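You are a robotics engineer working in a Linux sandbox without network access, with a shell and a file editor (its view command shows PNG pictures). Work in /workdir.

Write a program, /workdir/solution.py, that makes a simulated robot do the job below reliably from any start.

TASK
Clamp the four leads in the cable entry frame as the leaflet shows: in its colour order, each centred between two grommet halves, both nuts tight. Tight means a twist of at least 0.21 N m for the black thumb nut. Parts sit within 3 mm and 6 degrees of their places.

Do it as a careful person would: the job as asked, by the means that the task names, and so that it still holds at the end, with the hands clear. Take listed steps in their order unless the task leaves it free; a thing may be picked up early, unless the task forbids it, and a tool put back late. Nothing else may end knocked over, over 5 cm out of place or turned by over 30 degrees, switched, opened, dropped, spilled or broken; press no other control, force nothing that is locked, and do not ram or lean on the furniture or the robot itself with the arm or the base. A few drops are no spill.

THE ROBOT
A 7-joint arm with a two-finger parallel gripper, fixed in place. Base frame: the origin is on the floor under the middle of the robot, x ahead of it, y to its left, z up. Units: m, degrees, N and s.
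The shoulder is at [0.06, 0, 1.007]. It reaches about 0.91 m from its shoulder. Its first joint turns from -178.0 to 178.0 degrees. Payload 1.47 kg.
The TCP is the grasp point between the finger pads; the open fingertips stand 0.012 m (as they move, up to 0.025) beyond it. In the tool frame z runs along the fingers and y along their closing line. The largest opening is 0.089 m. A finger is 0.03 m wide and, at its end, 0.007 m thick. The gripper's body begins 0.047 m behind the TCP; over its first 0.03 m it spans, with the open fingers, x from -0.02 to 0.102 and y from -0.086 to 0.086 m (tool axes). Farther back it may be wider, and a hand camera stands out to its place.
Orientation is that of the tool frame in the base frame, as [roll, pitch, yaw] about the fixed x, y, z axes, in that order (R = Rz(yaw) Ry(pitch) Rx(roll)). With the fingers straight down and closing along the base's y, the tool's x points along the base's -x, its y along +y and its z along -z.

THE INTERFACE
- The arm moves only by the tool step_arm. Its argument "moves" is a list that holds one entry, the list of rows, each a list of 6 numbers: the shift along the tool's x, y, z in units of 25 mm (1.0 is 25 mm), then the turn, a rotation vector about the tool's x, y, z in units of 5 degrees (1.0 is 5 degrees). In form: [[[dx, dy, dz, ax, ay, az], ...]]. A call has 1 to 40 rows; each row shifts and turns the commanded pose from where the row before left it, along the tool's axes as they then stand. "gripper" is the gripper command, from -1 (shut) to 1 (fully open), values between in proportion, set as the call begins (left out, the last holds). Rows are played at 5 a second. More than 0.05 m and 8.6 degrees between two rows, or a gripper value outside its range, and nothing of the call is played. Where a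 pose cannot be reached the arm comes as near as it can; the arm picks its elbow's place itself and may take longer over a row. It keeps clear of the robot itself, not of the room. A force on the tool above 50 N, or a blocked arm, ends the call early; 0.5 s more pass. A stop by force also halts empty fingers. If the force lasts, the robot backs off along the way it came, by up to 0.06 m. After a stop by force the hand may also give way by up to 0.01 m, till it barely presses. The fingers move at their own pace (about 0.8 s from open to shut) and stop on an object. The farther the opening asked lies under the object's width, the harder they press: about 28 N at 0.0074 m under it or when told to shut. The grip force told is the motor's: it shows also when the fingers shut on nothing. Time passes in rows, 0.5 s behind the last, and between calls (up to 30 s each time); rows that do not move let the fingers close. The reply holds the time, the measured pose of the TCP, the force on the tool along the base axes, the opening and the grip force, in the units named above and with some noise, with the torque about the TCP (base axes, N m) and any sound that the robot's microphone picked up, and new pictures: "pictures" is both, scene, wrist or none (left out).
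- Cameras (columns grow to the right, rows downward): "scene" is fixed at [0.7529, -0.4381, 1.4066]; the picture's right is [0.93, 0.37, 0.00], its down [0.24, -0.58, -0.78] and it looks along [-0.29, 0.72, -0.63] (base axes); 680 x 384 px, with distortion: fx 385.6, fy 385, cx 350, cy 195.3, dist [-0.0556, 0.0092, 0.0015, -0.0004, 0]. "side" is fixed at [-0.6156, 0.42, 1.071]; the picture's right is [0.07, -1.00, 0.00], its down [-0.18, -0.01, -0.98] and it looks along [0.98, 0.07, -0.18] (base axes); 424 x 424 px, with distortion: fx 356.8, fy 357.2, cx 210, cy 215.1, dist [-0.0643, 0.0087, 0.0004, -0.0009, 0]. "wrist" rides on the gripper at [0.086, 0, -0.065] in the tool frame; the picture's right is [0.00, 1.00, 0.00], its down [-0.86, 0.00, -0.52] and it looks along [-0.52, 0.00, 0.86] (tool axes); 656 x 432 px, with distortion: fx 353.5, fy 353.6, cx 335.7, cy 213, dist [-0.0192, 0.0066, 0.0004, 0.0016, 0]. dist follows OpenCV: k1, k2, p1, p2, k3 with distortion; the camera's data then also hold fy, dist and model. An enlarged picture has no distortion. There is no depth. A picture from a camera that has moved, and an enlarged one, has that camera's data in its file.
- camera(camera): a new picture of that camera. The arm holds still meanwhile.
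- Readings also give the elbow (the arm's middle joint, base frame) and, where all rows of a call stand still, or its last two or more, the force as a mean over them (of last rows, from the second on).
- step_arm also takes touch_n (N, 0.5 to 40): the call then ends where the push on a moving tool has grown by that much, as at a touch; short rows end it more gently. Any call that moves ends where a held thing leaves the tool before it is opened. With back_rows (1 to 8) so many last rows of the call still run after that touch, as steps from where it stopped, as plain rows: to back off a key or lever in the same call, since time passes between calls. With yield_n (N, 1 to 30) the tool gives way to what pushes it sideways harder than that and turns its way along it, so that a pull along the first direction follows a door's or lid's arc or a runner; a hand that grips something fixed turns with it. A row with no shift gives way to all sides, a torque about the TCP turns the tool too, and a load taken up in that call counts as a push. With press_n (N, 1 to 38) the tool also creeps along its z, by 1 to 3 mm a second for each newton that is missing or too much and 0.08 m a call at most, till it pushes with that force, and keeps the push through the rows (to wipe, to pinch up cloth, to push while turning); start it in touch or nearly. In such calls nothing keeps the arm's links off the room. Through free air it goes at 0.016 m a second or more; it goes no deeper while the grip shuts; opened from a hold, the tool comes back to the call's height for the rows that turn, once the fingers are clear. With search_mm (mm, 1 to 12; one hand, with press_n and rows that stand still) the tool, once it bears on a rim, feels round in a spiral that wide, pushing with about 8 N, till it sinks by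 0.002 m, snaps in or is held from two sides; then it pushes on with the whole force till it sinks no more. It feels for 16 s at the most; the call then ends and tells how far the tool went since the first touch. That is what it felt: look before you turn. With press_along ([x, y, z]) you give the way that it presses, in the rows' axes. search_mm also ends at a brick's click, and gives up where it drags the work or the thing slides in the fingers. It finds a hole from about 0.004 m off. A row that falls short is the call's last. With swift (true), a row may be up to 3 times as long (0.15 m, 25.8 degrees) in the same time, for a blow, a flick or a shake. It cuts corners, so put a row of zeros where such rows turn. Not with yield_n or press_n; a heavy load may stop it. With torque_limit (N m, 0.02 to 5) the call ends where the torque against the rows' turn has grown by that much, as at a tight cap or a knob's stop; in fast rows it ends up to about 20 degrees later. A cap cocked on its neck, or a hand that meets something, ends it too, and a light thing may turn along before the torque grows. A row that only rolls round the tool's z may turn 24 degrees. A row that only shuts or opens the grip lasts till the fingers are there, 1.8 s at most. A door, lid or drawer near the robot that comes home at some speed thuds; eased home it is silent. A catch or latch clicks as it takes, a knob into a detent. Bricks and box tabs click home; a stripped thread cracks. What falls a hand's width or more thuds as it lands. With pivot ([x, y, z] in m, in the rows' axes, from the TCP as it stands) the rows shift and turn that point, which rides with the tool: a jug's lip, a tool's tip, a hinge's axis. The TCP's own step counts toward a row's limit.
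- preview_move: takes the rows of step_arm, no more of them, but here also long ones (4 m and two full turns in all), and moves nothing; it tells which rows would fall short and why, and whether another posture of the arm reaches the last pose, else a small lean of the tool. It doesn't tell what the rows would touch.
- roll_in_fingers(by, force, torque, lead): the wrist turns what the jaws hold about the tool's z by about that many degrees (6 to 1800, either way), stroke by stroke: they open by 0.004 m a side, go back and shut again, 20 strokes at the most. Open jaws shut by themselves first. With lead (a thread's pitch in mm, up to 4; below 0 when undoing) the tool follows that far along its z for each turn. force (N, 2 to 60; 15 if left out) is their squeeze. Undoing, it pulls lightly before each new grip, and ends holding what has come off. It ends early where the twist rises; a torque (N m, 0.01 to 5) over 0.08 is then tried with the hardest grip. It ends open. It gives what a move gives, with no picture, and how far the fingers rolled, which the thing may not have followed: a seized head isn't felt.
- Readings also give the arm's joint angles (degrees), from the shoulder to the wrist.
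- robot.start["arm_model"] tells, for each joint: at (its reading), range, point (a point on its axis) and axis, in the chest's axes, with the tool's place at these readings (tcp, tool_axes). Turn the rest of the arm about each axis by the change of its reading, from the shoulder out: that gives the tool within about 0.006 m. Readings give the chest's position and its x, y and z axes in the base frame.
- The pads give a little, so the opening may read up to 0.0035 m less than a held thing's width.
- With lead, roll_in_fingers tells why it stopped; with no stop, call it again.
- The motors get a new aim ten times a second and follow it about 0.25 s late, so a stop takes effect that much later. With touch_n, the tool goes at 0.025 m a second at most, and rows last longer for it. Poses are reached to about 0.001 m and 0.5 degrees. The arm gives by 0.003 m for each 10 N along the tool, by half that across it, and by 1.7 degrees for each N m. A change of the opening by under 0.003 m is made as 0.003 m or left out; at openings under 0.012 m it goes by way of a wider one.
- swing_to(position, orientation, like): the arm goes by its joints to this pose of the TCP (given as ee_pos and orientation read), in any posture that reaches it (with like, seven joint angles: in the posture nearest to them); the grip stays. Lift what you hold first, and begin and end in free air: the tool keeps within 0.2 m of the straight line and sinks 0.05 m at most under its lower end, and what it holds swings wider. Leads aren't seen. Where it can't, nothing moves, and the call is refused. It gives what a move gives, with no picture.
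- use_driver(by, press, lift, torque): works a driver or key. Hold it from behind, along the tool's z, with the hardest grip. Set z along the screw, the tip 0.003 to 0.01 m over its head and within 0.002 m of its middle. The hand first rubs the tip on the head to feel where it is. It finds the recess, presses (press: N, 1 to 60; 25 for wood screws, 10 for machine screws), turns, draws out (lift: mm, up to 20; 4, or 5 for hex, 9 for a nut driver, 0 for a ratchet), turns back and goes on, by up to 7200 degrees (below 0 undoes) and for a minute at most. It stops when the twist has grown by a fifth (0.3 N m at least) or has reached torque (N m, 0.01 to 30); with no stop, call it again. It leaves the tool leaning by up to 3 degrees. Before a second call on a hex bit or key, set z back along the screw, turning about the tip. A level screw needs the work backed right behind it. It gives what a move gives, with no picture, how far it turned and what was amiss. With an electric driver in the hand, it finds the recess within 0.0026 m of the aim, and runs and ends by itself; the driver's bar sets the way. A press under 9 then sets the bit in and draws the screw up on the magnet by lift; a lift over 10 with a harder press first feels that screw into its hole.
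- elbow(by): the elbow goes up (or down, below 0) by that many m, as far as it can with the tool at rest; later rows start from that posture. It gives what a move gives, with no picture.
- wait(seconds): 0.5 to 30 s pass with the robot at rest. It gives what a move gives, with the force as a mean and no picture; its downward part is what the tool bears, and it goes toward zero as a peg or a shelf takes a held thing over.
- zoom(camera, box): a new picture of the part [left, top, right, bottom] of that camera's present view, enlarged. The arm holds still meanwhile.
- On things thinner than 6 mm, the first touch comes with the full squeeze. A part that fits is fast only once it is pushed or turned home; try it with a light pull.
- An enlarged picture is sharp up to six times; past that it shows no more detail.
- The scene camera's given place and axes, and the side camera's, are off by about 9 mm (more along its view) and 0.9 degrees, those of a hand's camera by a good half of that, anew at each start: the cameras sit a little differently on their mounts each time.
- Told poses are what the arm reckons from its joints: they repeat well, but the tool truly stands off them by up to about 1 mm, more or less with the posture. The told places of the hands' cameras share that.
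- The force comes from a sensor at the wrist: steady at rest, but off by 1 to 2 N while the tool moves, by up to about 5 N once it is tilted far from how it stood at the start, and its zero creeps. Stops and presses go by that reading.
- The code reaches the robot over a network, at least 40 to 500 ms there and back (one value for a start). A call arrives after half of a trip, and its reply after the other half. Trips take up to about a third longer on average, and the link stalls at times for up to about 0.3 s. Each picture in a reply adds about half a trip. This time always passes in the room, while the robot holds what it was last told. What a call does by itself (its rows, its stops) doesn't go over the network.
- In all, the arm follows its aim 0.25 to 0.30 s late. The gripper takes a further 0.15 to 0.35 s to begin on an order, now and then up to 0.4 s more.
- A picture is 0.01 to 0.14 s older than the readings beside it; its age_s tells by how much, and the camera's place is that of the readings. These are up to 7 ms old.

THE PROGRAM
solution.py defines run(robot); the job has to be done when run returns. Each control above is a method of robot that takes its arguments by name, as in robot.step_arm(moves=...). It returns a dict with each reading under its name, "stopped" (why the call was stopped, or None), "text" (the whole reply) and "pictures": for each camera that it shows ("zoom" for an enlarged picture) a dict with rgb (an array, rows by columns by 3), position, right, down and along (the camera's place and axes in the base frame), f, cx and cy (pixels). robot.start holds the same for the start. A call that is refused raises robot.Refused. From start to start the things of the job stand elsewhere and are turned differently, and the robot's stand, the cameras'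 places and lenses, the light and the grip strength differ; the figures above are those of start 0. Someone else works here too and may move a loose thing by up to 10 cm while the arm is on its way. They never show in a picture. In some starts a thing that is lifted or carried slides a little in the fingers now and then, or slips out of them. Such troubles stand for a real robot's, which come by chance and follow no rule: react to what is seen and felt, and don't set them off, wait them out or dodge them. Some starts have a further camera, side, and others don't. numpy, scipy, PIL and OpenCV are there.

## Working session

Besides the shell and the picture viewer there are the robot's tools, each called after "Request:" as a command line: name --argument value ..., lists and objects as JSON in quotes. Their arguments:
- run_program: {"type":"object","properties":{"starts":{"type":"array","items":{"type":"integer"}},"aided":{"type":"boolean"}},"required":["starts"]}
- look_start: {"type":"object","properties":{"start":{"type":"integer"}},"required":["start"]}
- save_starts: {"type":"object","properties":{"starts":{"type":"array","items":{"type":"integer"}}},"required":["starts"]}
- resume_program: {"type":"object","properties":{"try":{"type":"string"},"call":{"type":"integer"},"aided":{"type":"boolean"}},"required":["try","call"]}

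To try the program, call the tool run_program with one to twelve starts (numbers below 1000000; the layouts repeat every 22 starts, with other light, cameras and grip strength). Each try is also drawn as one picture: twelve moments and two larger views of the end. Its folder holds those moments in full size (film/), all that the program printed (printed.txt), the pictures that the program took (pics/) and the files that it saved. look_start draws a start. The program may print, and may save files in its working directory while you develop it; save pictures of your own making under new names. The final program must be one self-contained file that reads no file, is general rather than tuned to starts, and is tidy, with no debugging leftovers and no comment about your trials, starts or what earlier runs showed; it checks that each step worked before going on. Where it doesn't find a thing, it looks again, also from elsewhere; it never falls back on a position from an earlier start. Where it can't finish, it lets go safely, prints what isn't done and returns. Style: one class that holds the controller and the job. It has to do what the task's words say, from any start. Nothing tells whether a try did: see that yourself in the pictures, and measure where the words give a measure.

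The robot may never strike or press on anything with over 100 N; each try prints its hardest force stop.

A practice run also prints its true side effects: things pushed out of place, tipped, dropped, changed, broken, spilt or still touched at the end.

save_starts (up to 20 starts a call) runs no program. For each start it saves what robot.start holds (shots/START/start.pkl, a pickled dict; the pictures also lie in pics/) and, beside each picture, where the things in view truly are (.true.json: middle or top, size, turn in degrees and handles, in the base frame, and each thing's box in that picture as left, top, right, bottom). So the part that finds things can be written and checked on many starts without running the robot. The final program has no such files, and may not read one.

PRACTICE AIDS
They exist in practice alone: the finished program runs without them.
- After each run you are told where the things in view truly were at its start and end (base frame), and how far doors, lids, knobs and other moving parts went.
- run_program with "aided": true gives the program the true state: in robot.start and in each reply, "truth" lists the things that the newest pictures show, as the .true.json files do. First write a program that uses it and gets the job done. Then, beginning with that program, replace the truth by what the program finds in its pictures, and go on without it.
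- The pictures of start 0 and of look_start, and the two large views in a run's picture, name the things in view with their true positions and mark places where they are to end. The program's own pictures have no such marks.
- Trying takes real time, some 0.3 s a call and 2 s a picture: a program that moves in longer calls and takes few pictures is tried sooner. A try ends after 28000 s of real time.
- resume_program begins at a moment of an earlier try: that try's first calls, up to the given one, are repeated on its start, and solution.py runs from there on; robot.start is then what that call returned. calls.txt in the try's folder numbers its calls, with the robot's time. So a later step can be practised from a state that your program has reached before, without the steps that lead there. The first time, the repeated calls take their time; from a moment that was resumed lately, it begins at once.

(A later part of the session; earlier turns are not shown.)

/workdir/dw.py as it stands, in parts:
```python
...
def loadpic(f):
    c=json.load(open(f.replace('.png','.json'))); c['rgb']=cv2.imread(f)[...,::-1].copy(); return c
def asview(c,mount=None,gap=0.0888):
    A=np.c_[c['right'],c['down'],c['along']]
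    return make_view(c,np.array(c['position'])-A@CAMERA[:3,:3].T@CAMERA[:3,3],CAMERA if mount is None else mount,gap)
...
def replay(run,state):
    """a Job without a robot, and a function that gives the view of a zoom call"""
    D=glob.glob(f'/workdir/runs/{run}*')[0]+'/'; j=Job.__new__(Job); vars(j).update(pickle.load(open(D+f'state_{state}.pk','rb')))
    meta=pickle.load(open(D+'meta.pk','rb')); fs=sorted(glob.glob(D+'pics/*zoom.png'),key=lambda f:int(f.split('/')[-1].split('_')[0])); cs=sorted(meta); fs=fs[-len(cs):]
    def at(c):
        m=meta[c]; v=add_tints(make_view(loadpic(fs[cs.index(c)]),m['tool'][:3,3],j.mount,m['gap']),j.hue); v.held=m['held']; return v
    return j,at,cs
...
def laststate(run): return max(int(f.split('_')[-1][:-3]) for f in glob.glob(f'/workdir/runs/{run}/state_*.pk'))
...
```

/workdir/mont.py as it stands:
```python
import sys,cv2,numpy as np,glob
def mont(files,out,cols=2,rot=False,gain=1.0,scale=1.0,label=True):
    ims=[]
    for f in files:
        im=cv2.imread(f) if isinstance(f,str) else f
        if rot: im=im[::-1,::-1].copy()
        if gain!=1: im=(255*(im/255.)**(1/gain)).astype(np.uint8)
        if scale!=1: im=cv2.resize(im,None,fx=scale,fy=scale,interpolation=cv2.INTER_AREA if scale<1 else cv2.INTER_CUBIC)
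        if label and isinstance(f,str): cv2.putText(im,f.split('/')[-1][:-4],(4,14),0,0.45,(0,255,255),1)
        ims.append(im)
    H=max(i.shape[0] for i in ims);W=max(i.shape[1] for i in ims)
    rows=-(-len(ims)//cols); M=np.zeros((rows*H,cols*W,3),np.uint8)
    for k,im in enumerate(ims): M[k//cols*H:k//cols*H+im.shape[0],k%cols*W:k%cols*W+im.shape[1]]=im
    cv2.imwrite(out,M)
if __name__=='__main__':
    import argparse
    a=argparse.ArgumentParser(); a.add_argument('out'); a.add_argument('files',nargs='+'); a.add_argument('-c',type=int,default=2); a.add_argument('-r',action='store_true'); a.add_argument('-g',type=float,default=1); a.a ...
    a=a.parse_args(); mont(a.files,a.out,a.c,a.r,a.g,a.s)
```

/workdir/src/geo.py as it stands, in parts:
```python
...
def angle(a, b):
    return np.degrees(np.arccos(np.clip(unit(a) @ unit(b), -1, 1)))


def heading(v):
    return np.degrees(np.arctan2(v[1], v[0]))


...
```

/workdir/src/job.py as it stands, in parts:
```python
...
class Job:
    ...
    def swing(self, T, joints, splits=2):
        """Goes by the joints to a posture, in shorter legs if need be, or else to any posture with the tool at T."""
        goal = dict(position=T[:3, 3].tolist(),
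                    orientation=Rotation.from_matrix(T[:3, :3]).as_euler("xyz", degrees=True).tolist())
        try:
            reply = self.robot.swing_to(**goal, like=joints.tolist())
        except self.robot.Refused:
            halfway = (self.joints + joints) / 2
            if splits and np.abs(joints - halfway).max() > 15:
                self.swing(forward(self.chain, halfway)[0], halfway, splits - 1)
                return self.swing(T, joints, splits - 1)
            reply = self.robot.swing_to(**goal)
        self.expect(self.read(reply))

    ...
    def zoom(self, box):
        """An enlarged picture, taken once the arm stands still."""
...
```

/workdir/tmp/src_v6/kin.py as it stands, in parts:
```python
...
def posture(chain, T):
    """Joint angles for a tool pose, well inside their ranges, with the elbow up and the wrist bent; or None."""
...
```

View /workdir/runs/046_start163/film.png

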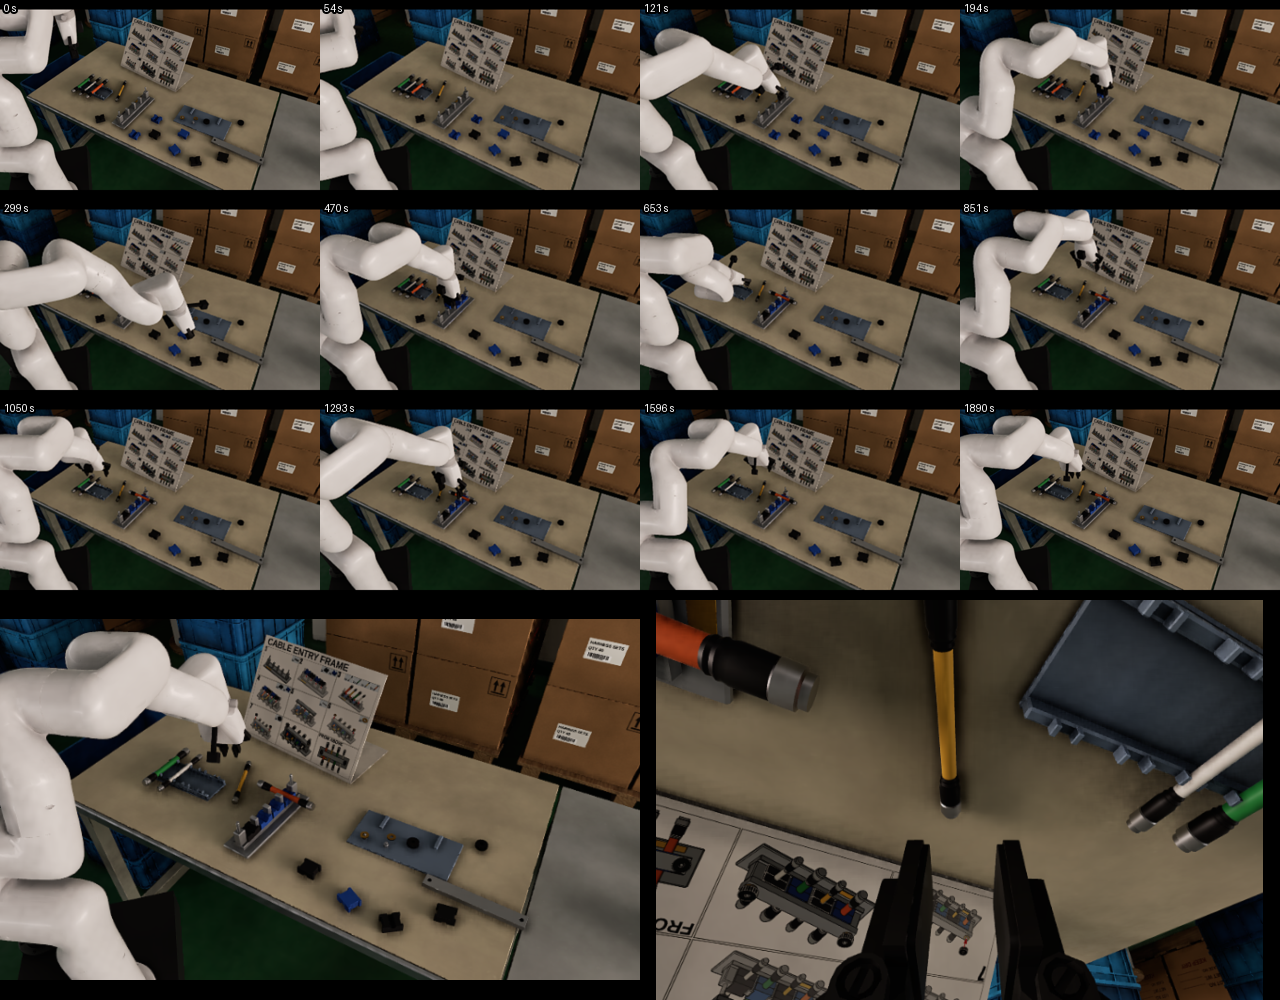

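View /workdir/runs/046_start164/film.png

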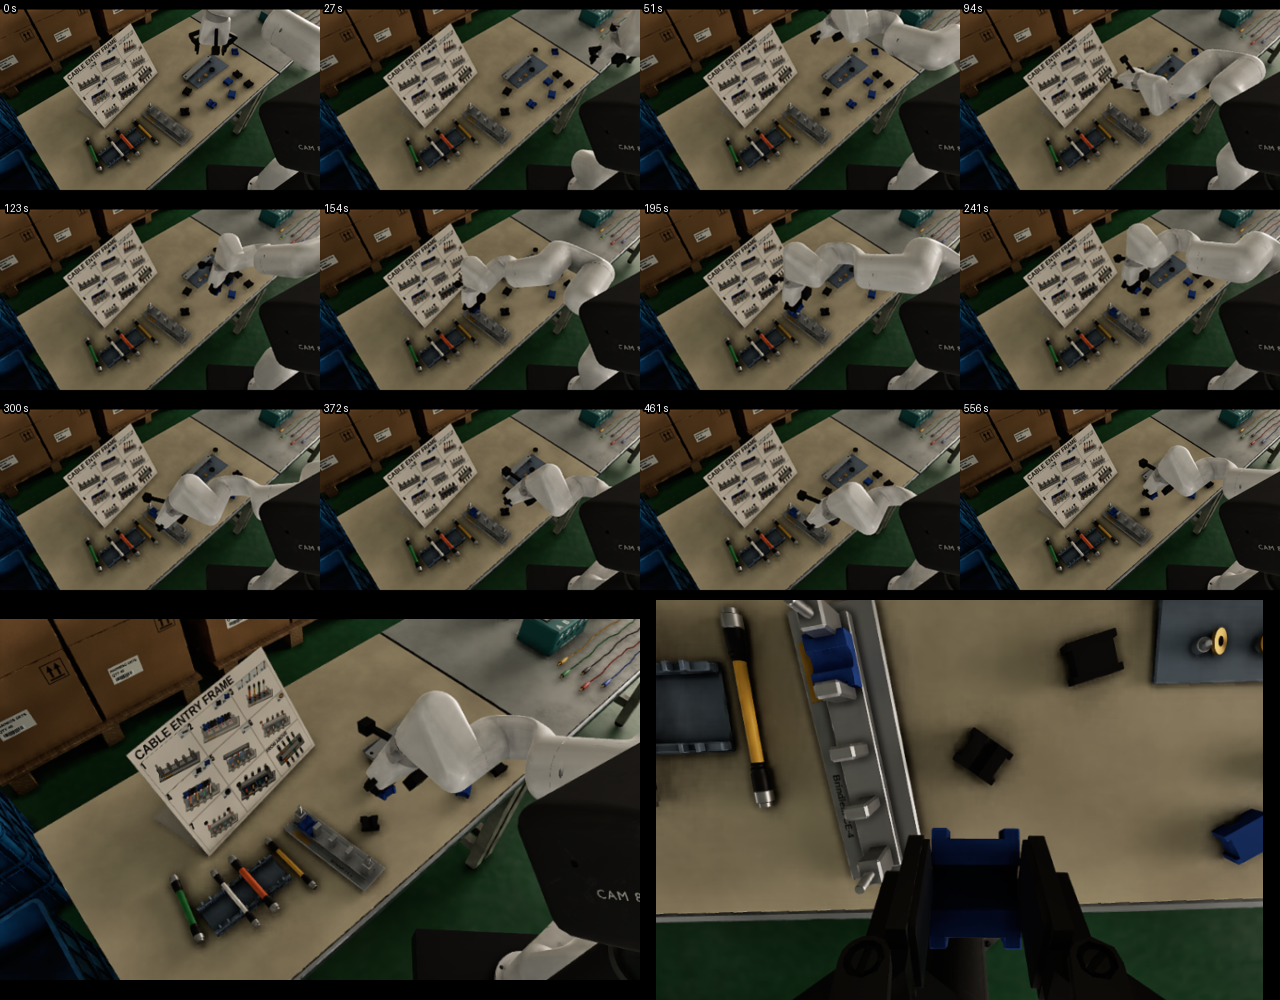

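View /workdir/runs/046_start165/film.png

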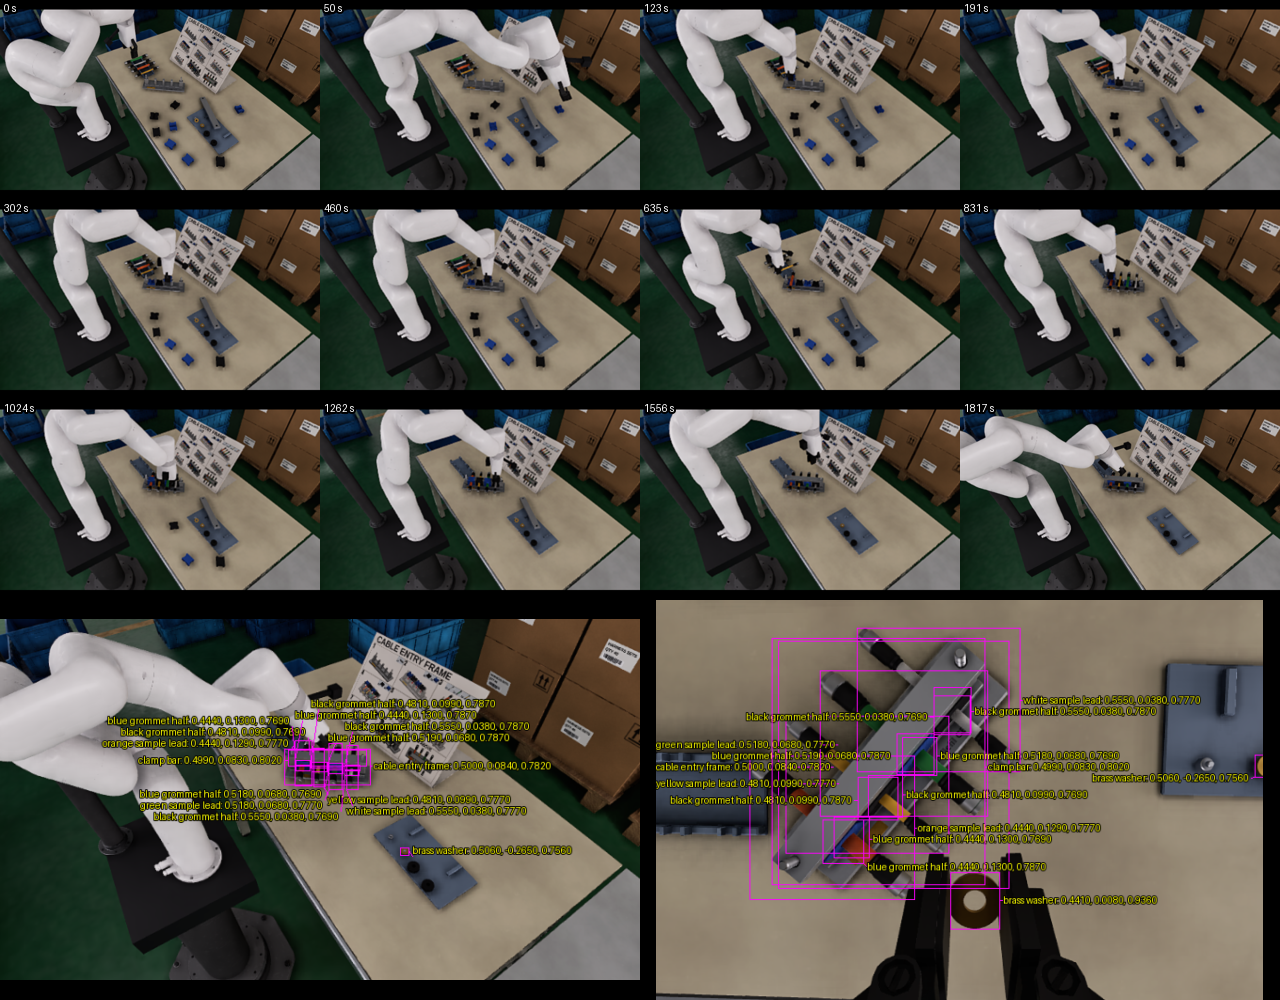

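```bash
cd /workdir && cat dw.py; ls runs/046_start163/pics | head -40 | tr '\n' ' '; for s in 163 164 165; do echo; echo == $s; awk '{print $4}' runs/046_start$s/calls.txt | sed 's/step_arm/./;s/swing_to/S/;s/zoom/Z/' | tr -d '\n' | fold -w 100; done
```

```text
import sys,json,glob,os,pickle,time
for _f in ('geo','kin','models','hand','vision','plan','job'):
    if os.path.exists(f'/workdir/src/{_f}.py'): exec(compile(open(f'/workdir/src/{_f}.py').read(),f'/workdir/src/{_f}.py','exec'))
np.set_printoptions(precision=4,suppress=True,linewidth=170)
sys.path.insert(0,'/workdir')
from mont import mont
def overlay(v,bodies,covers=(),s=1,gain=1.4,spacing=4):
    im=(255*(v.rgb[...,::-1]/255.)**(1/gain)).astype(np.uint8); im=cv2.resize(im,None,fx=s,fy=s,interpolation=cv2.INTER_CUBIC)
    for form,T in bodies:
        for p in edge_points(v,form,T,covers,spacing).pixel:
            x,y=np.round((p+0.5)*s-0.5).astype(int); im[y,x:x+2]=(0,0,255)
    return im
def loadpic(f):
    c=json.load(open(f.replace('.png','.json'))); c['rgb']=cv2.imread(f)[...,::-1].copy(); return c
def asview(c,mount=None,gap=0.0888):
    A=np.c_[c['right'],c['down'],c['along']]
    return make_view(c,np.array(c['position'])-A@CAMERA[:3,:3].T@CAMERA[:3,3],CAMERA if mount is None else mount,gap)
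def survey(s):
    cs=[loadpic(f) for f in sorted(glob.glob(glob.glob(f'runs/01[45]_start{s}')[0]+'/pics/*zoom.png'))]
    f=f'tmp/mount{s}.npy'
    if not os.path.exists(f):
        M,q=calibrate([asview(c) for c in cs[:10:2]]); np.save(f,M); print(s,'mount',(offset(CAMERA,M)*[1e3,1e3,1e3,57.3,57.3,57.3]).round(2),round(q,2))
    vs=[asview(c,np.load(f)) for c in cs]; h=bench_hue([v.rgb for v in vs])
    return [add_tints(v,h) for v in vs]
HEAD={s:(0 if s in (3,7,8,11,14,17,18,19) else 45) for s in range(22)}
def things_of(s):
    return [Record(name=n,role=catalogue()[n].role,form=catalogue()[n].forms[i],T=T) for n,i,T in pickle.load(open(f'/workdir/tmp/things{s}.pk','rb'))]
def crop(v,t,half=None,s=4,gain=1.8,draw=True):
    c=project(v,t.T[:3,3]).round().astype(int); h=half or int(t.form.radius/MM*scale(v,t.T)*1.25+6)
    im=np.pad(overlay(v,[body(t)] if draw else [],s=s,gain=gain,spacing=2),((h*s,h*s),(h*s,h*s),(0,0)))
    c=np.clip(c,0,[655,431]); return im[c[1]*s:(c[1]+2*h)*s,c[0]*s:(c[0]+2*h)*s].copy()
def topview(s,res=0.0016):
    vs=survey(s); a,b=np.meshgrid(np.arange(0.65,-0.65,-res),np.arange(1.0,0.25,-res)); P=np.stack([b,a,0*a+0.75],-1)@spin(Z,HEAD[s]).T
    best=np.full(a.shape,1e9); out=np.zeros(a.shape+(3,),np.uint8)
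    for v in vs:
        u=project(v,P); d=np.linalg.norm(u-[335,190],axis=-1); ok=inside(v,u)&~((u[...,1]>270)&(np.abs(u[...,0]-335)>60))&(d<best)
        out[ok]=sample(v.rgb,u)[ok]; best[ok]=d[ok]
    r=np.hypot(P[...,0]-.06,P[...,1]); out[np.abs(r-0.725)<res/2]=(255,0,0)
    return out[...,::-1].copy()
def replay(run,state):
    """a Job without a robot, and a function that gives the view of a zoom call"""
    D=glob.glob(f'/workdir/runs/{run}*')[0]+'/'; j=Job.__new__(Job); vars(j).update(pickle.load(open(D+f'state_{state}.pk','rb')))
    meta=pickle.load(open(D+'meta.pk','rb')); fs=sorted(glob.glob(D+'pics/*zoom.png'),key=lambda f:int(f.split('/')[-1].split('_')[0])); cs=sorted(meta); fs=fs[-len(cs):]
    def at(c):
        m=meta[c]; v=add_tints(make_view(loadpic(fs[cs.index(c)]),m['tool'][:3,3],j.mount,m['gap']),j.hue); v.held=m['held']; return v
    return j,at,cs
def d6(A,B,R=np.eye(3)):
    d=offset(A,B); return ' '.join('%.2f'%x for x in np.r_[R.T@d[:3]/MM,np.degrees(R.T@d[3:])])
def laststate(run): return max(int(f.split('_')[-1][:-3]) for f in glob.glob(f'/workdir/runs/{run}/state_*.pk'))
def jobat(run,c,cache={}):
    """a Job (no robot) with the things as they were believed at zoom call c"""
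    if run not in cache: cache[run]=(*replay(run,laststate(run)),pickle.load(open(f'/workdir/runs/{run}/meta.pk','rb')))
    j,at,cs,meta=cache[run]; K=j.kinds=catalogue(); j.held=None
    j.steps=seats([(j.steps[4+i].name,j.steps[i].name) for i in range(4)])
    j.things=[Record(kind=K[n],name=n,role=K[n].role,form=K[n].forms[i],T=T,seat=None,was=s,grade=1.5) for n,i,T,s in meta[c]['things']]
    for t in [t for t in j.things if t.was]:
        t.seat=min((s for s in j.steps if s.name==t.name),key=lambda s:apart(j.the('frame').T@s.pose,t.T)[0]); t.on_frame=seated(t,t.seat,j.the('frame').T)
    j.set_frame(j.the('frame').T); return j,at,cs
000_scene.json 000_scene.png 000_side.json 000_side.png 000_wrist.json 000_wrist.png 005_zoom.json 005_zoom.png 007_zoom.json 007_zoom.png 009_zoom.json 009_zoom.png 013_zoom.json 013_zoom.png 015_zoom.json 015_zoom.png 018_zoom.json 018_zoom.png 022_zoom.json 022_zoom.png 024_zoom.json 024_zoom.png 026_zoom.json 026_zoom.png 030_zoom.json 030_zoom.png 034_zoom.json 034_zoom.png 038_zoom.json 038_zoom.png 041_zoom.json 041_zoom.png 045_zoom.json 045_zoom.png 049_zoom.json 049_zoom.png 053_zoom.json 053_zoom.png 056_zoom.json 056_zoom.png 
== 163
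.S.Z.Z.ZS.Z.Z.ZS.Z.Z.ZS.ZS.ZS.ZS.ZS.ZS.ZS.ZS.ZS.ZS.ZS.ZS.ZS.ZS.ZS.Z.S..Z.....S.Z..Z..........Z......
...........Z.S.ZS.Z.S..Z.....S.Z..Z.............Z.S.ZS.Z.S..Z.....S.....S.ZS.Z.S..Z.....SS.....S.ZS.
Z.S..Z.....S.Z..Z.............Z........Z.S.ZS.Z.S..Z.....S.Z..Z.......Z.S.ZS.Z.S..Z.....S.Z..Z......
Z.S.ZS.Z.S..Z........S.ZS.ZS.ZS.Z.S......S.ZS.ZS.ZS.Z...S.ZS.ZS.ZS.ZS.ZS.ZS.ZS.ZS.ZS.ZS.ZS.ZS.ZS.ZS.
Z.S..Z........S.ZS.ZS.ZS.Z...S.ZS.ZS.ZS.ZS.ZS.Z.S..Z........S.ZS.ZS.ZS.ZS.ZS.ZS.ZS.ZS.ZS.ZS.ZS.ZS.ZS
.ZS.Z...S.ZS.ZS.ZS.Z...S.ZS.ZS.ZS.Z.S..Z........S.ZS.ZS.ZS.Z...S.ZS.ZS.ZS.ZS.ZS.ZS.ZS.ZS.ZS.ZS.ZS.ZS
.ZS.ZS.ZS.ZS.Z.S..Z........S.ZS.ZS.ZS.Z...S.ZS.ZS.ZS.ZS.ZS.Z...S.ZS.ZS.ZS.Z...S.ZS.ZS.ZS.ZS.ZS.Z.S..
...........S.ZS.ZS.ZS.ZS.ZS.ZS.ZS.ZS.ZS.ZS.ZS.ZS.ZS.ZS.Z...S.ZS.ZS.ZS.ZS.ZS.Z.S..Z..................
............S.ZS.ZS.ZS.ZS.ZS.Z...S.ZS.ZS.ZS.ZS.ZS.Z...S.ZS.ZS.ZS.Z...S.ZS.ZS.ZS.Z.S..Z........S.ZS.Z
S.ZS.Z...S.ZS.ZS.ZS.ZS.ZS.ZS.ZS.ZS.ZS.ZS.ZS.ZS.ZS.ZS.Z.S..Z.......
== 164
.S.Z.Z.ZS.Z.Z.ZS.Z.Z.ZS.ZS.ZS.ZS.ZS.ZS.ZS.ZS.ZS.ZS.ZS.ZS.ZS.ZS.ZS.Z.S..Z.....S.Z..Z.............Z...
.....Z.S.ZS.Z.S..Z......S.ZS.Z.S.ZS.Z.S.ZS.Z.S.ZS.Z.S.ZS.Z.S.ZS.Z.S.ZS.Z.S.ZS.Z.S.ZS.Z.S.ZS.Z.S.ZS.Z
.S.ZS.Z.S.ZS.Z.S.ZS.Z.S.ZS.Z.S.ZS.Z.S.ZS.Z.S.ZS.Z.S.ZS.Z.S.ZS.Z.S.ZS.Z.S.ZS.Z.S.ZS.Z.S.ZS.Z.S.ZS.Z.S
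.ZS.Z.S.ZS.Z.S.ZS.Z.S.ZS.Z.S.ZS.Z.S.ZS.Z.S.ZS.Z.S.ZS.Z.S.ZS.Z.S.ZS.Z.S.ZS.Z.S.ZS.Z.S.ZS.Z.S.ZS.Z.
== 165
.S.Z.Z.ZS.Z.Z.ZS.Z.Z.ZS.ZS.ZS.ZS.ZS.ZS.ZS.ZS.ZS.ZS.ZS.ZS.ZS.ZS.ZS.Z.S..Z.....S.Z..Z........Z........
Z.S.ZS.Z.S..Z.....S.Z..Z........Z.S.ZS.Z.S..Z.....S.....S.ZS.Z.S..Z.....S.Z..Z.............Z........
............Z................Z...................S.ZS.Z......S.ZS.Z.S..Z.....S.Z..Z.......Z.........
..............Z.S.ZS.Z.S..Z.....S.Z..Z.............Z....................Z.S.ZS.Z.S..Z.....S.Z..Z....
....Z.S.ZS..Z.S..Z.....S.Z..Z........Z..S..Z..........Z.S.ZS.Z.S..Z.....S.Z..Z........Z.S.ZS.Z.S..Z.
....S.Z..Z......Z..S..Z..........Z.S.ZS.Z.S..Z.....S.Z..Z......Z.S.ZS.Z.S..Z.....S.Z..Z.......Z.....
................Z................Z.....................S.ZS.Z.......S..Z..........Z.S.ZS.Z.S..Z.....
S.Z..Z...........Z.......................Z..................Z.............Z.S.ZS.Z.S..Z.....S.Z..Z..
..........Z.S.ZS.Z.S..Z.....S.Z..Z..........Z.......................Z................Z.............Z
.S.ZS.ZS..ZS.Z.S..Z.....S.Z..Z.........Z.S.ZS.Z.S..Z......S.ZS.Z.S.ZS.Z.S.ZS.Z.S.ZS.Z.S.ZS.Z.S.ZS.Z.
S.ZS.Z.S.ZS.Z.S.ZS.Z.S.ZS.Z.S.ZS.Z.S.ZS.Z.S.ZS.Z.S.ZS.Z.S.ZS.Z.S.ZS.Z.S.ZS.Z.S.ZS.Z.S.ZS.Z.S.ZS.Z.S.
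ZS.Z.S.ZS.Z.S.ZS.Z.S.ZS.Z.S.ZS.Z.S.ZS.Z.S.ZS.Z.S.ZS.Z.S.ZS.Z.S.ZS.Z.S.ZS.Z.S.ZS.Z.S.ZS.Z.S.ZS.Z.S.ZS
.Z.S.ZS.Z.S.ZS.Z.S.ZS.Z.S.ZS.Z.
```

```bash
cd /workdir && ls runs/046_start163/pics/*zoom.png | sed -n 20,26p; cat > tmp/a.py <<'EOF'
from dw import *
fs=sorted(glob.glob('runs/046_start163/pics/*zoom.png'))
ims=[cv2.imread(fs[i]) for i in (21,)]
im=(255*(ims[0]/255.)**(1/1.4)).astype(np.uint8)
cv2.imwrite('tmp/a.png',cv2.resize(im,None,fx=2,fy=2,interpolation=cv2.INTER_CUBIC))
EOF
./py tmp/a.py; ls tmp/*leaf* 2>/dev/null
```

```text
runs/046_start163/pics/068_zoom.png
runs/046_start163/pics/072_zoom.png
runs/046_start163/pics/076_zoom.png
runs/046_start163/pics/080_zoom.png
runs/046_start163/pics/083_zoom.png
runs/046_start163/pics/090_zoom.png
runs/046_start163/pics/1001_zoom.png
tmp/leaf1.pk
```

View /workdir/tmp/a.png

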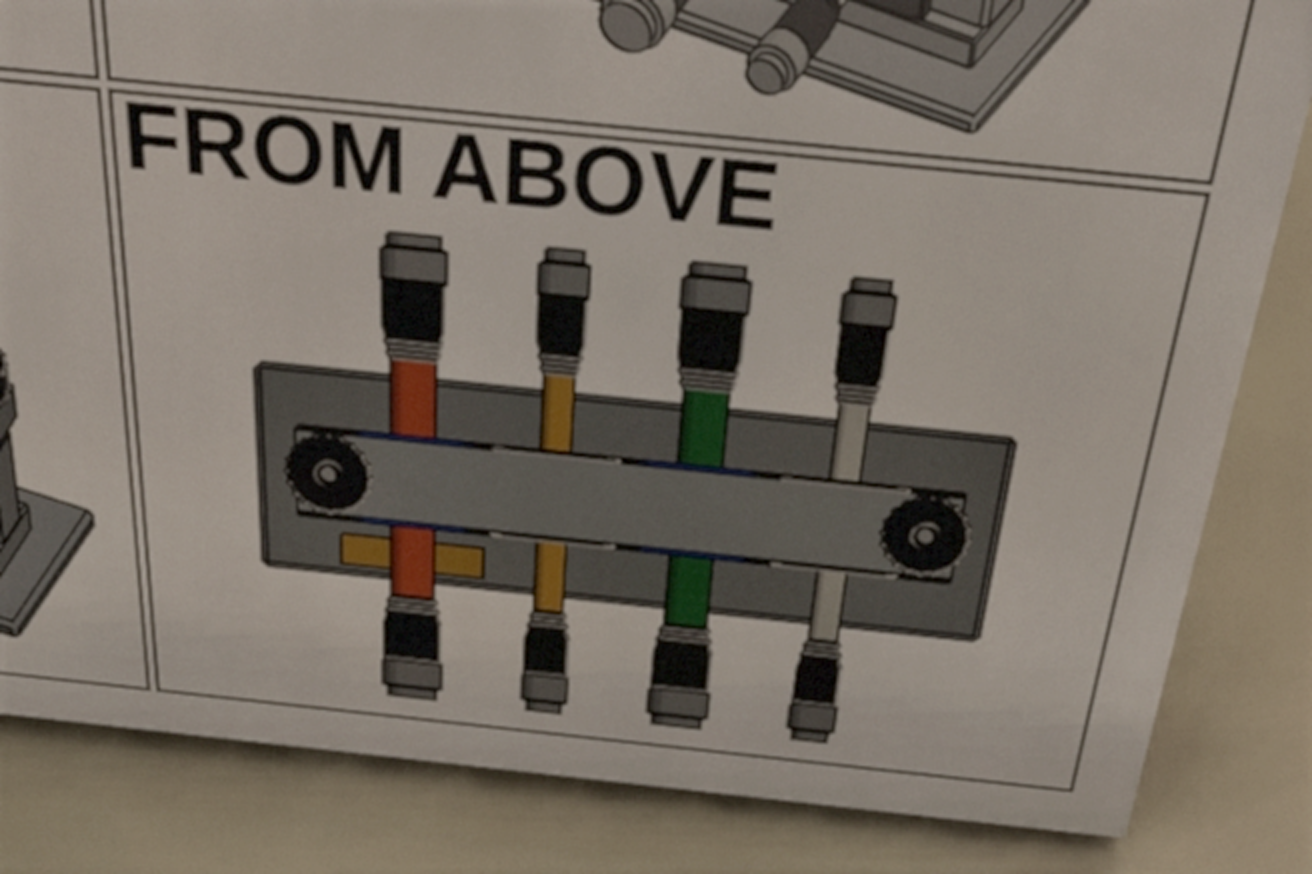

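```bash
cd /workdir && cat > tmp/a.py <<'EOF'
from dw import *
j,at,cs=replay('045_start136',laststate('045_start136'))
print(j.chain.range, j.chain.shoulder)
for run,n in (('046_start164',None),('046_start165',None),('046_start163',None)):
    calls=[l.split() for l in open(f'runs/{run}/calls.txt') if l.split()[0].isdigit()]
    z=[int(c[0]) for c in calls if c[3]=='zoom']
    fs=sorted(glob.glob(f'runs/{run}/pics/*zoom.png'),key=lambda f:int(f.split('/')[-1].split('_')[0]))
    print(run,len(z),len(fs))
    lo,hi={'164':(105,130),'165':(935,965),'163':(140,195)}[run[-3:]]
    ims=[]
    for c,f in zip(z,fs):
        if lo<=c<=hi:
            v=asview(loadpic(f)); T=v.tool; o=T[:3,3]-j.chain.shoulder
            print(c,f[-12:],'r %.3f a %.0f z %.3f lean %.0f'%(np.hypot(*o[:2]),heading(o),T[2,3],angle(T[:3,2],-Z)),'cam',round(heading(T[:3,0])-heading(o)),'tilt dir',round(heading(T[:3,2])-heading(o)), posture(j.chain,T))
            ims.append(cv2.resize((255*(v.rgb[...,::-1]/255.)**(1/1.5)).astype(np.uint8),None,fx=.5,fy=.5,interpolation=cv2.INTER_AREA))
    ims=(ims+[ims[0]*0]*12)[:12]
    cv2.imwrite(f'tmp/a{run[-3:]}.png',np.vstack([np.hstack(ims[i:i+4]) for i in (0,4,8)]))
EOF
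./py tmp/a.py
```

```text
[[-175.  175.]
 [-116.  118.]
 [-175.  175.]
 [  -3.  181.]
 [-175.  175.]
 [ -95.  178.]
 [-175.  175.]] [0.0601 0.     1.007 ]
046_start164 110 110
106 127_zoom.png r 0.565 a 54 z 0.817 lean 0 cam -2 tilt dir 86 [ 54.2344  28.3059   0.0335 104.5396   0.1727  47.1458   1.7291]
110 131_zoom.png r 0.745 a 9 z 0.896 lean 21 cam 0 tilt dir 0 [ 8.8823 44.6072 -0.0026 71.2418 -0.009  43.0376 -0.1512]
113 135_zoom.png r 0.744 a -5 z 0.896 lean 21 cam 0 tilt dir 0 [-5.2021 44.4035  0.0588 71.6169  0.1995 42.876  -0.2448]
118 140_zoom.png r 0.789 a 2 z 0.801 lean 33 cam 2 tilt dir 2 [ 1.3089 57.5476  0.7238 70.7037  1.3129 19.2552 -3.6704]
127 151_zoom.png r 0.504 a 61 z 0.972 lean 3 cam 0 tilt dir -2 [ 61.1664   4.1344  -0.003  111.8919  -0.1189  61.0743   0.2971]
130 154_zoom.png r 0.421 a 46 z 0.955 lean 29 cam 0 tilt dir 0 [ 46.0147 -25.2112  -0.0803 154.9806   0.2638  21.4094  -0.34  ]
046_start165 221 221
940 000_zoom.png r 0.467 a 8 z 0.853 lean 1 cam -47 tilt dir -162 [  8.3565   9.2098  -0.0337 125.6506  -0.5088  46.3333  47.625 ]
944 004_zoom.png r 0.448 a -15 z 0.902 lean 19 cam 0 tilt dir -1 [-15.5032  -9.853    0.0512 146.3085  -0.4424  24.0618   0.3524]
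947 008_zoom.png r 0.448 a -38 z 0.903 lean 20 cam 0 tilt dir 0 [-37.7443  -9.9     -0.0097 146.332    0.0837  24.0638  -0.0796]
952 013_zoom.png r 0.498 a -27 z 0.802 lean 1 cam -88 tilt dir -97 [-26.8128  19.291   -0.1881 121.7066  -1.1982  39.1118  89.3964]
961 022_zoom.png r 0.400 a 24 z 0.956 lean 19 cam 0 tilt dir 0 [ 23.7252 -25.5199   0.0194 149.7735  -0.088   36.8841   0.4531]
964 025_zoom.png r 0.399 a -2 z 0.957 lean 19 cam 0 tilt dir 0 [ -2.0375 -25.6853  -0.0305 149.8738   0.1372  36.9076  -0.315 ]
046_start163 227 227
149 180_zoom.png r 0.529 a 47 z 0.818 lean 0 cam -6 tilt dir -83 [ 47.0056  22.2699  -0.0214 113.8963  -0.1306  43.8226   6.3463]
153 184_zoom.png r 0.500 a 27 z 0.898 lean 20 cam 0 tilt dir 0 [ 26.5218   0.0448   0.0001 136.7315   0.2962  23.1708  -0.1797]
156 188_zoom.png r 0.500 a 6 z 0.898 lean 20 cam 0 tilt dir 1 [  6.4414   0.046    0.0002 136.699    0.612   23.2464  -0.5563]
161 193_zoom.png r 0.553 a 15 z 0.800 lean 24 cam -66 tilt dir 114 [ 4.846  36.9566  3.8235 93.6442 20.0733 63.7901 47.8766]
175 209_zoom.png r 0.459 a 22 z 0.893 lean 42 cam 0 tilt dir 0 [ 22.5294  -5.8263   0.1469 160.6457   0.6306 -16.4366  -0.5438]
178 212_zoom.png r 0.566 a 9 z 0.928 lean 3 cam 0 tilt dir -5 [  9.2717  17.7213  -0.0328 101.5034  -0.3     57.4888   0.3291]
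183 218_zoom.png r 0.578 a 15 z 0.818 lean 24 cam -5 tilt dir -185 [13.7044 52.9026  0.3217 60.9005  1.5099 90.3279  4.1699]
```

View /workdir/tmp/a164.png

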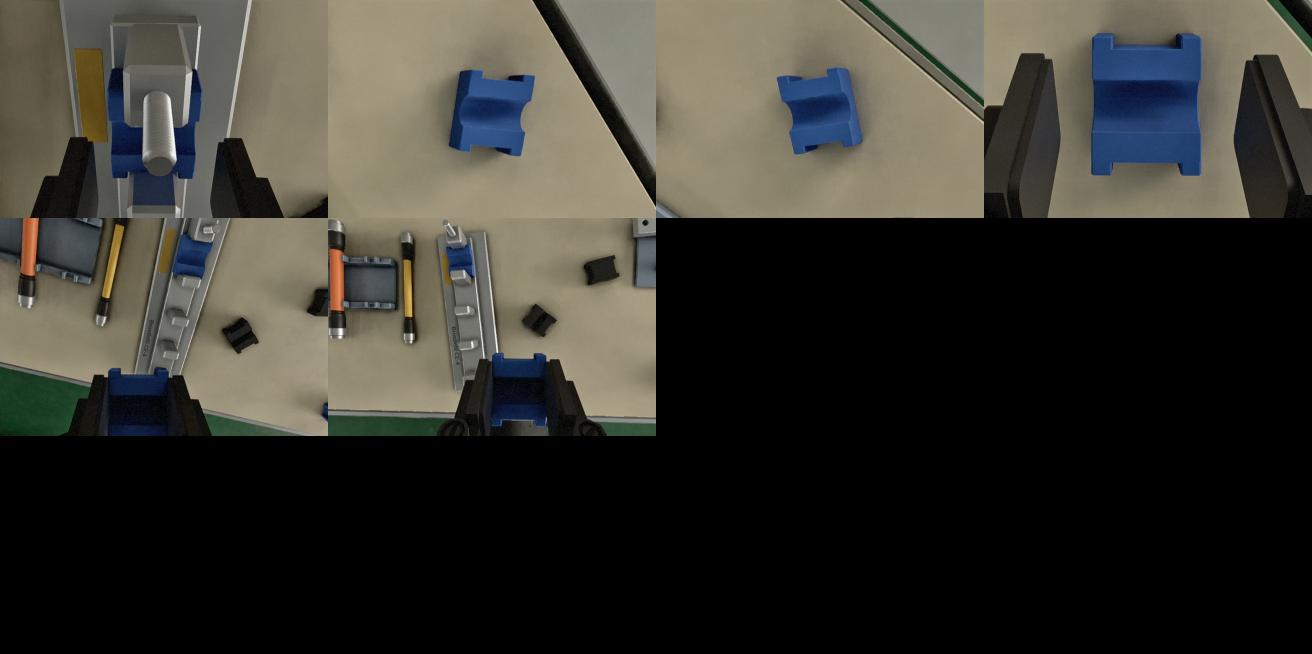

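View /workdir/tmp/a163.png

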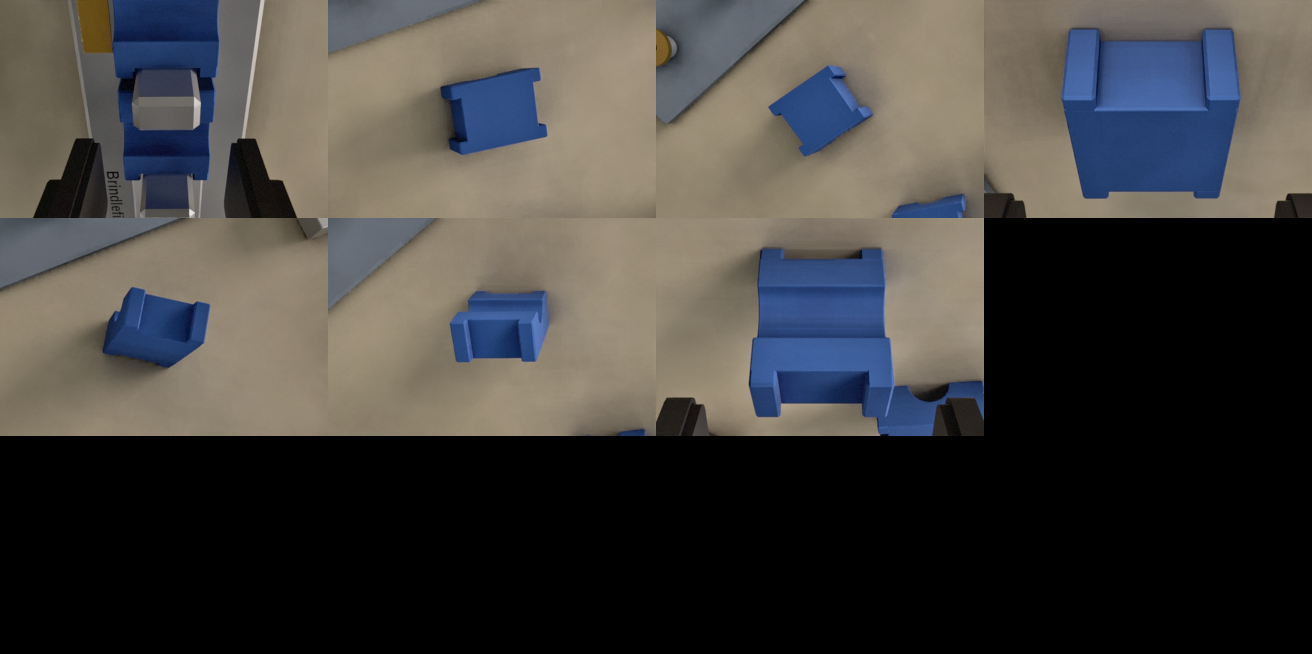

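```bash
cd /workdir && grep -n "forms\|\.form = \|form=" src/*.py | cut -c1-170; grep -n "forms" *.py | grep -v "^solution\|^sol_" | cut -c1-100
```

```text
src/job.py:54:        return under(Record(form=thing.form, T=pose(shift) @ thing.T), above, -1.5 * MM)
src/vision.py:221:def kind(name, forms, tint, count, marks, headings, cell, levels, rests, spread, tumbles=()):
src/vision.py:227:    return Record(name=name, role=name.split()[-1], forms=forms, tint=tint, count=count,
src/vision.py:268:    forms = [lead_shape(7.5), lead_shape(5)]
src/vision.py:272:        kinds.append(kind(colour + " lead", forms, colour, 1, [(0.7, cable), ("black", 0.5, boots), (-0.6, beside)],
src/vision.py:350:    return Record(kind=sort, name=sort.name, role=sort.role, form=form, T=upright(sort.role, T), grade=max(grades),
src/vision.py:393:    fits = [best_fit(views, sort, [(form, T @ rest) for form in sort.forms for rest in sort.rests], covers)
src/vision.py:395:    fits += [best_fit(views, sort, [(form, T) for form in sort.forms], covers)
dw.py:27:    return [Record(name=n,role=catalogue()[n].role,form=catalogue()[n].forms[i],T=T) for n,
dw.py:55:    j.things=[Record(kind=K[n],name=n,role=K[n].role,form=K[n].forms[i],T=T,seat=None,was=s
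hooks.py:6:    def a_zoom(j,v,b,box): st.view=v; st.meta[st.calls]=dict(tool=v.tool,gap=v.gap,held=j
t_edge.py:16:    print(a,len(views),[(round(float(t.grade),2),round(apart(t.T,W)[0]/MM),round(angle(
t_find.py:7:    pickle.dump([(t.name,0 if t.form is catalogue()[t.name].forms[0] else 1,t.T) for t i
t_ly.py:10:        m=meta[c]; th=[Record(name=n,role=K[n].role,form=K[n].forms[i],T=T,seat=s) for n,
t_mc.py:9:        m=meta[c]; th=[Record(name=n,role=K[n].role,form=K[n].forms[i],T=T,seat=s,i=i) for
t_mc2.py:7:        if d['held']: v.covers.append((K[d['held'][0]].forms[int(d['held'][0] in('yellow 
t_mc2.py:8:        parts=[Record(name=n,role=K[n].role,form=K[n].forms[i],T=d['F']@T,i=i) for n,i,T 
t_mc2.py:16:            cov=[body(u) for u in parts if u is not t]+[(K['frame'].forms[0],F)]
t_mc3.py:6:        cov=[body(u) for u in parts if u is not t]+[(K['frame'].forms[0],F)]
t_mc4.py:7:        cov=[body(u) for u in parts if u is not t]+[(K['frame'].forms[0],F)]
t_plan.py:5:def things_of(s): return [Record(name=n,role=K[n].role,kind=K[n],form=K[n].forms[i],T=T,
tracer.py:50:        j.kinds['nut'].forms[:]=K['nut'].forms
tracer.py:52:            if t.role=='nut': t.form=K['nut'].forms[0]
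```

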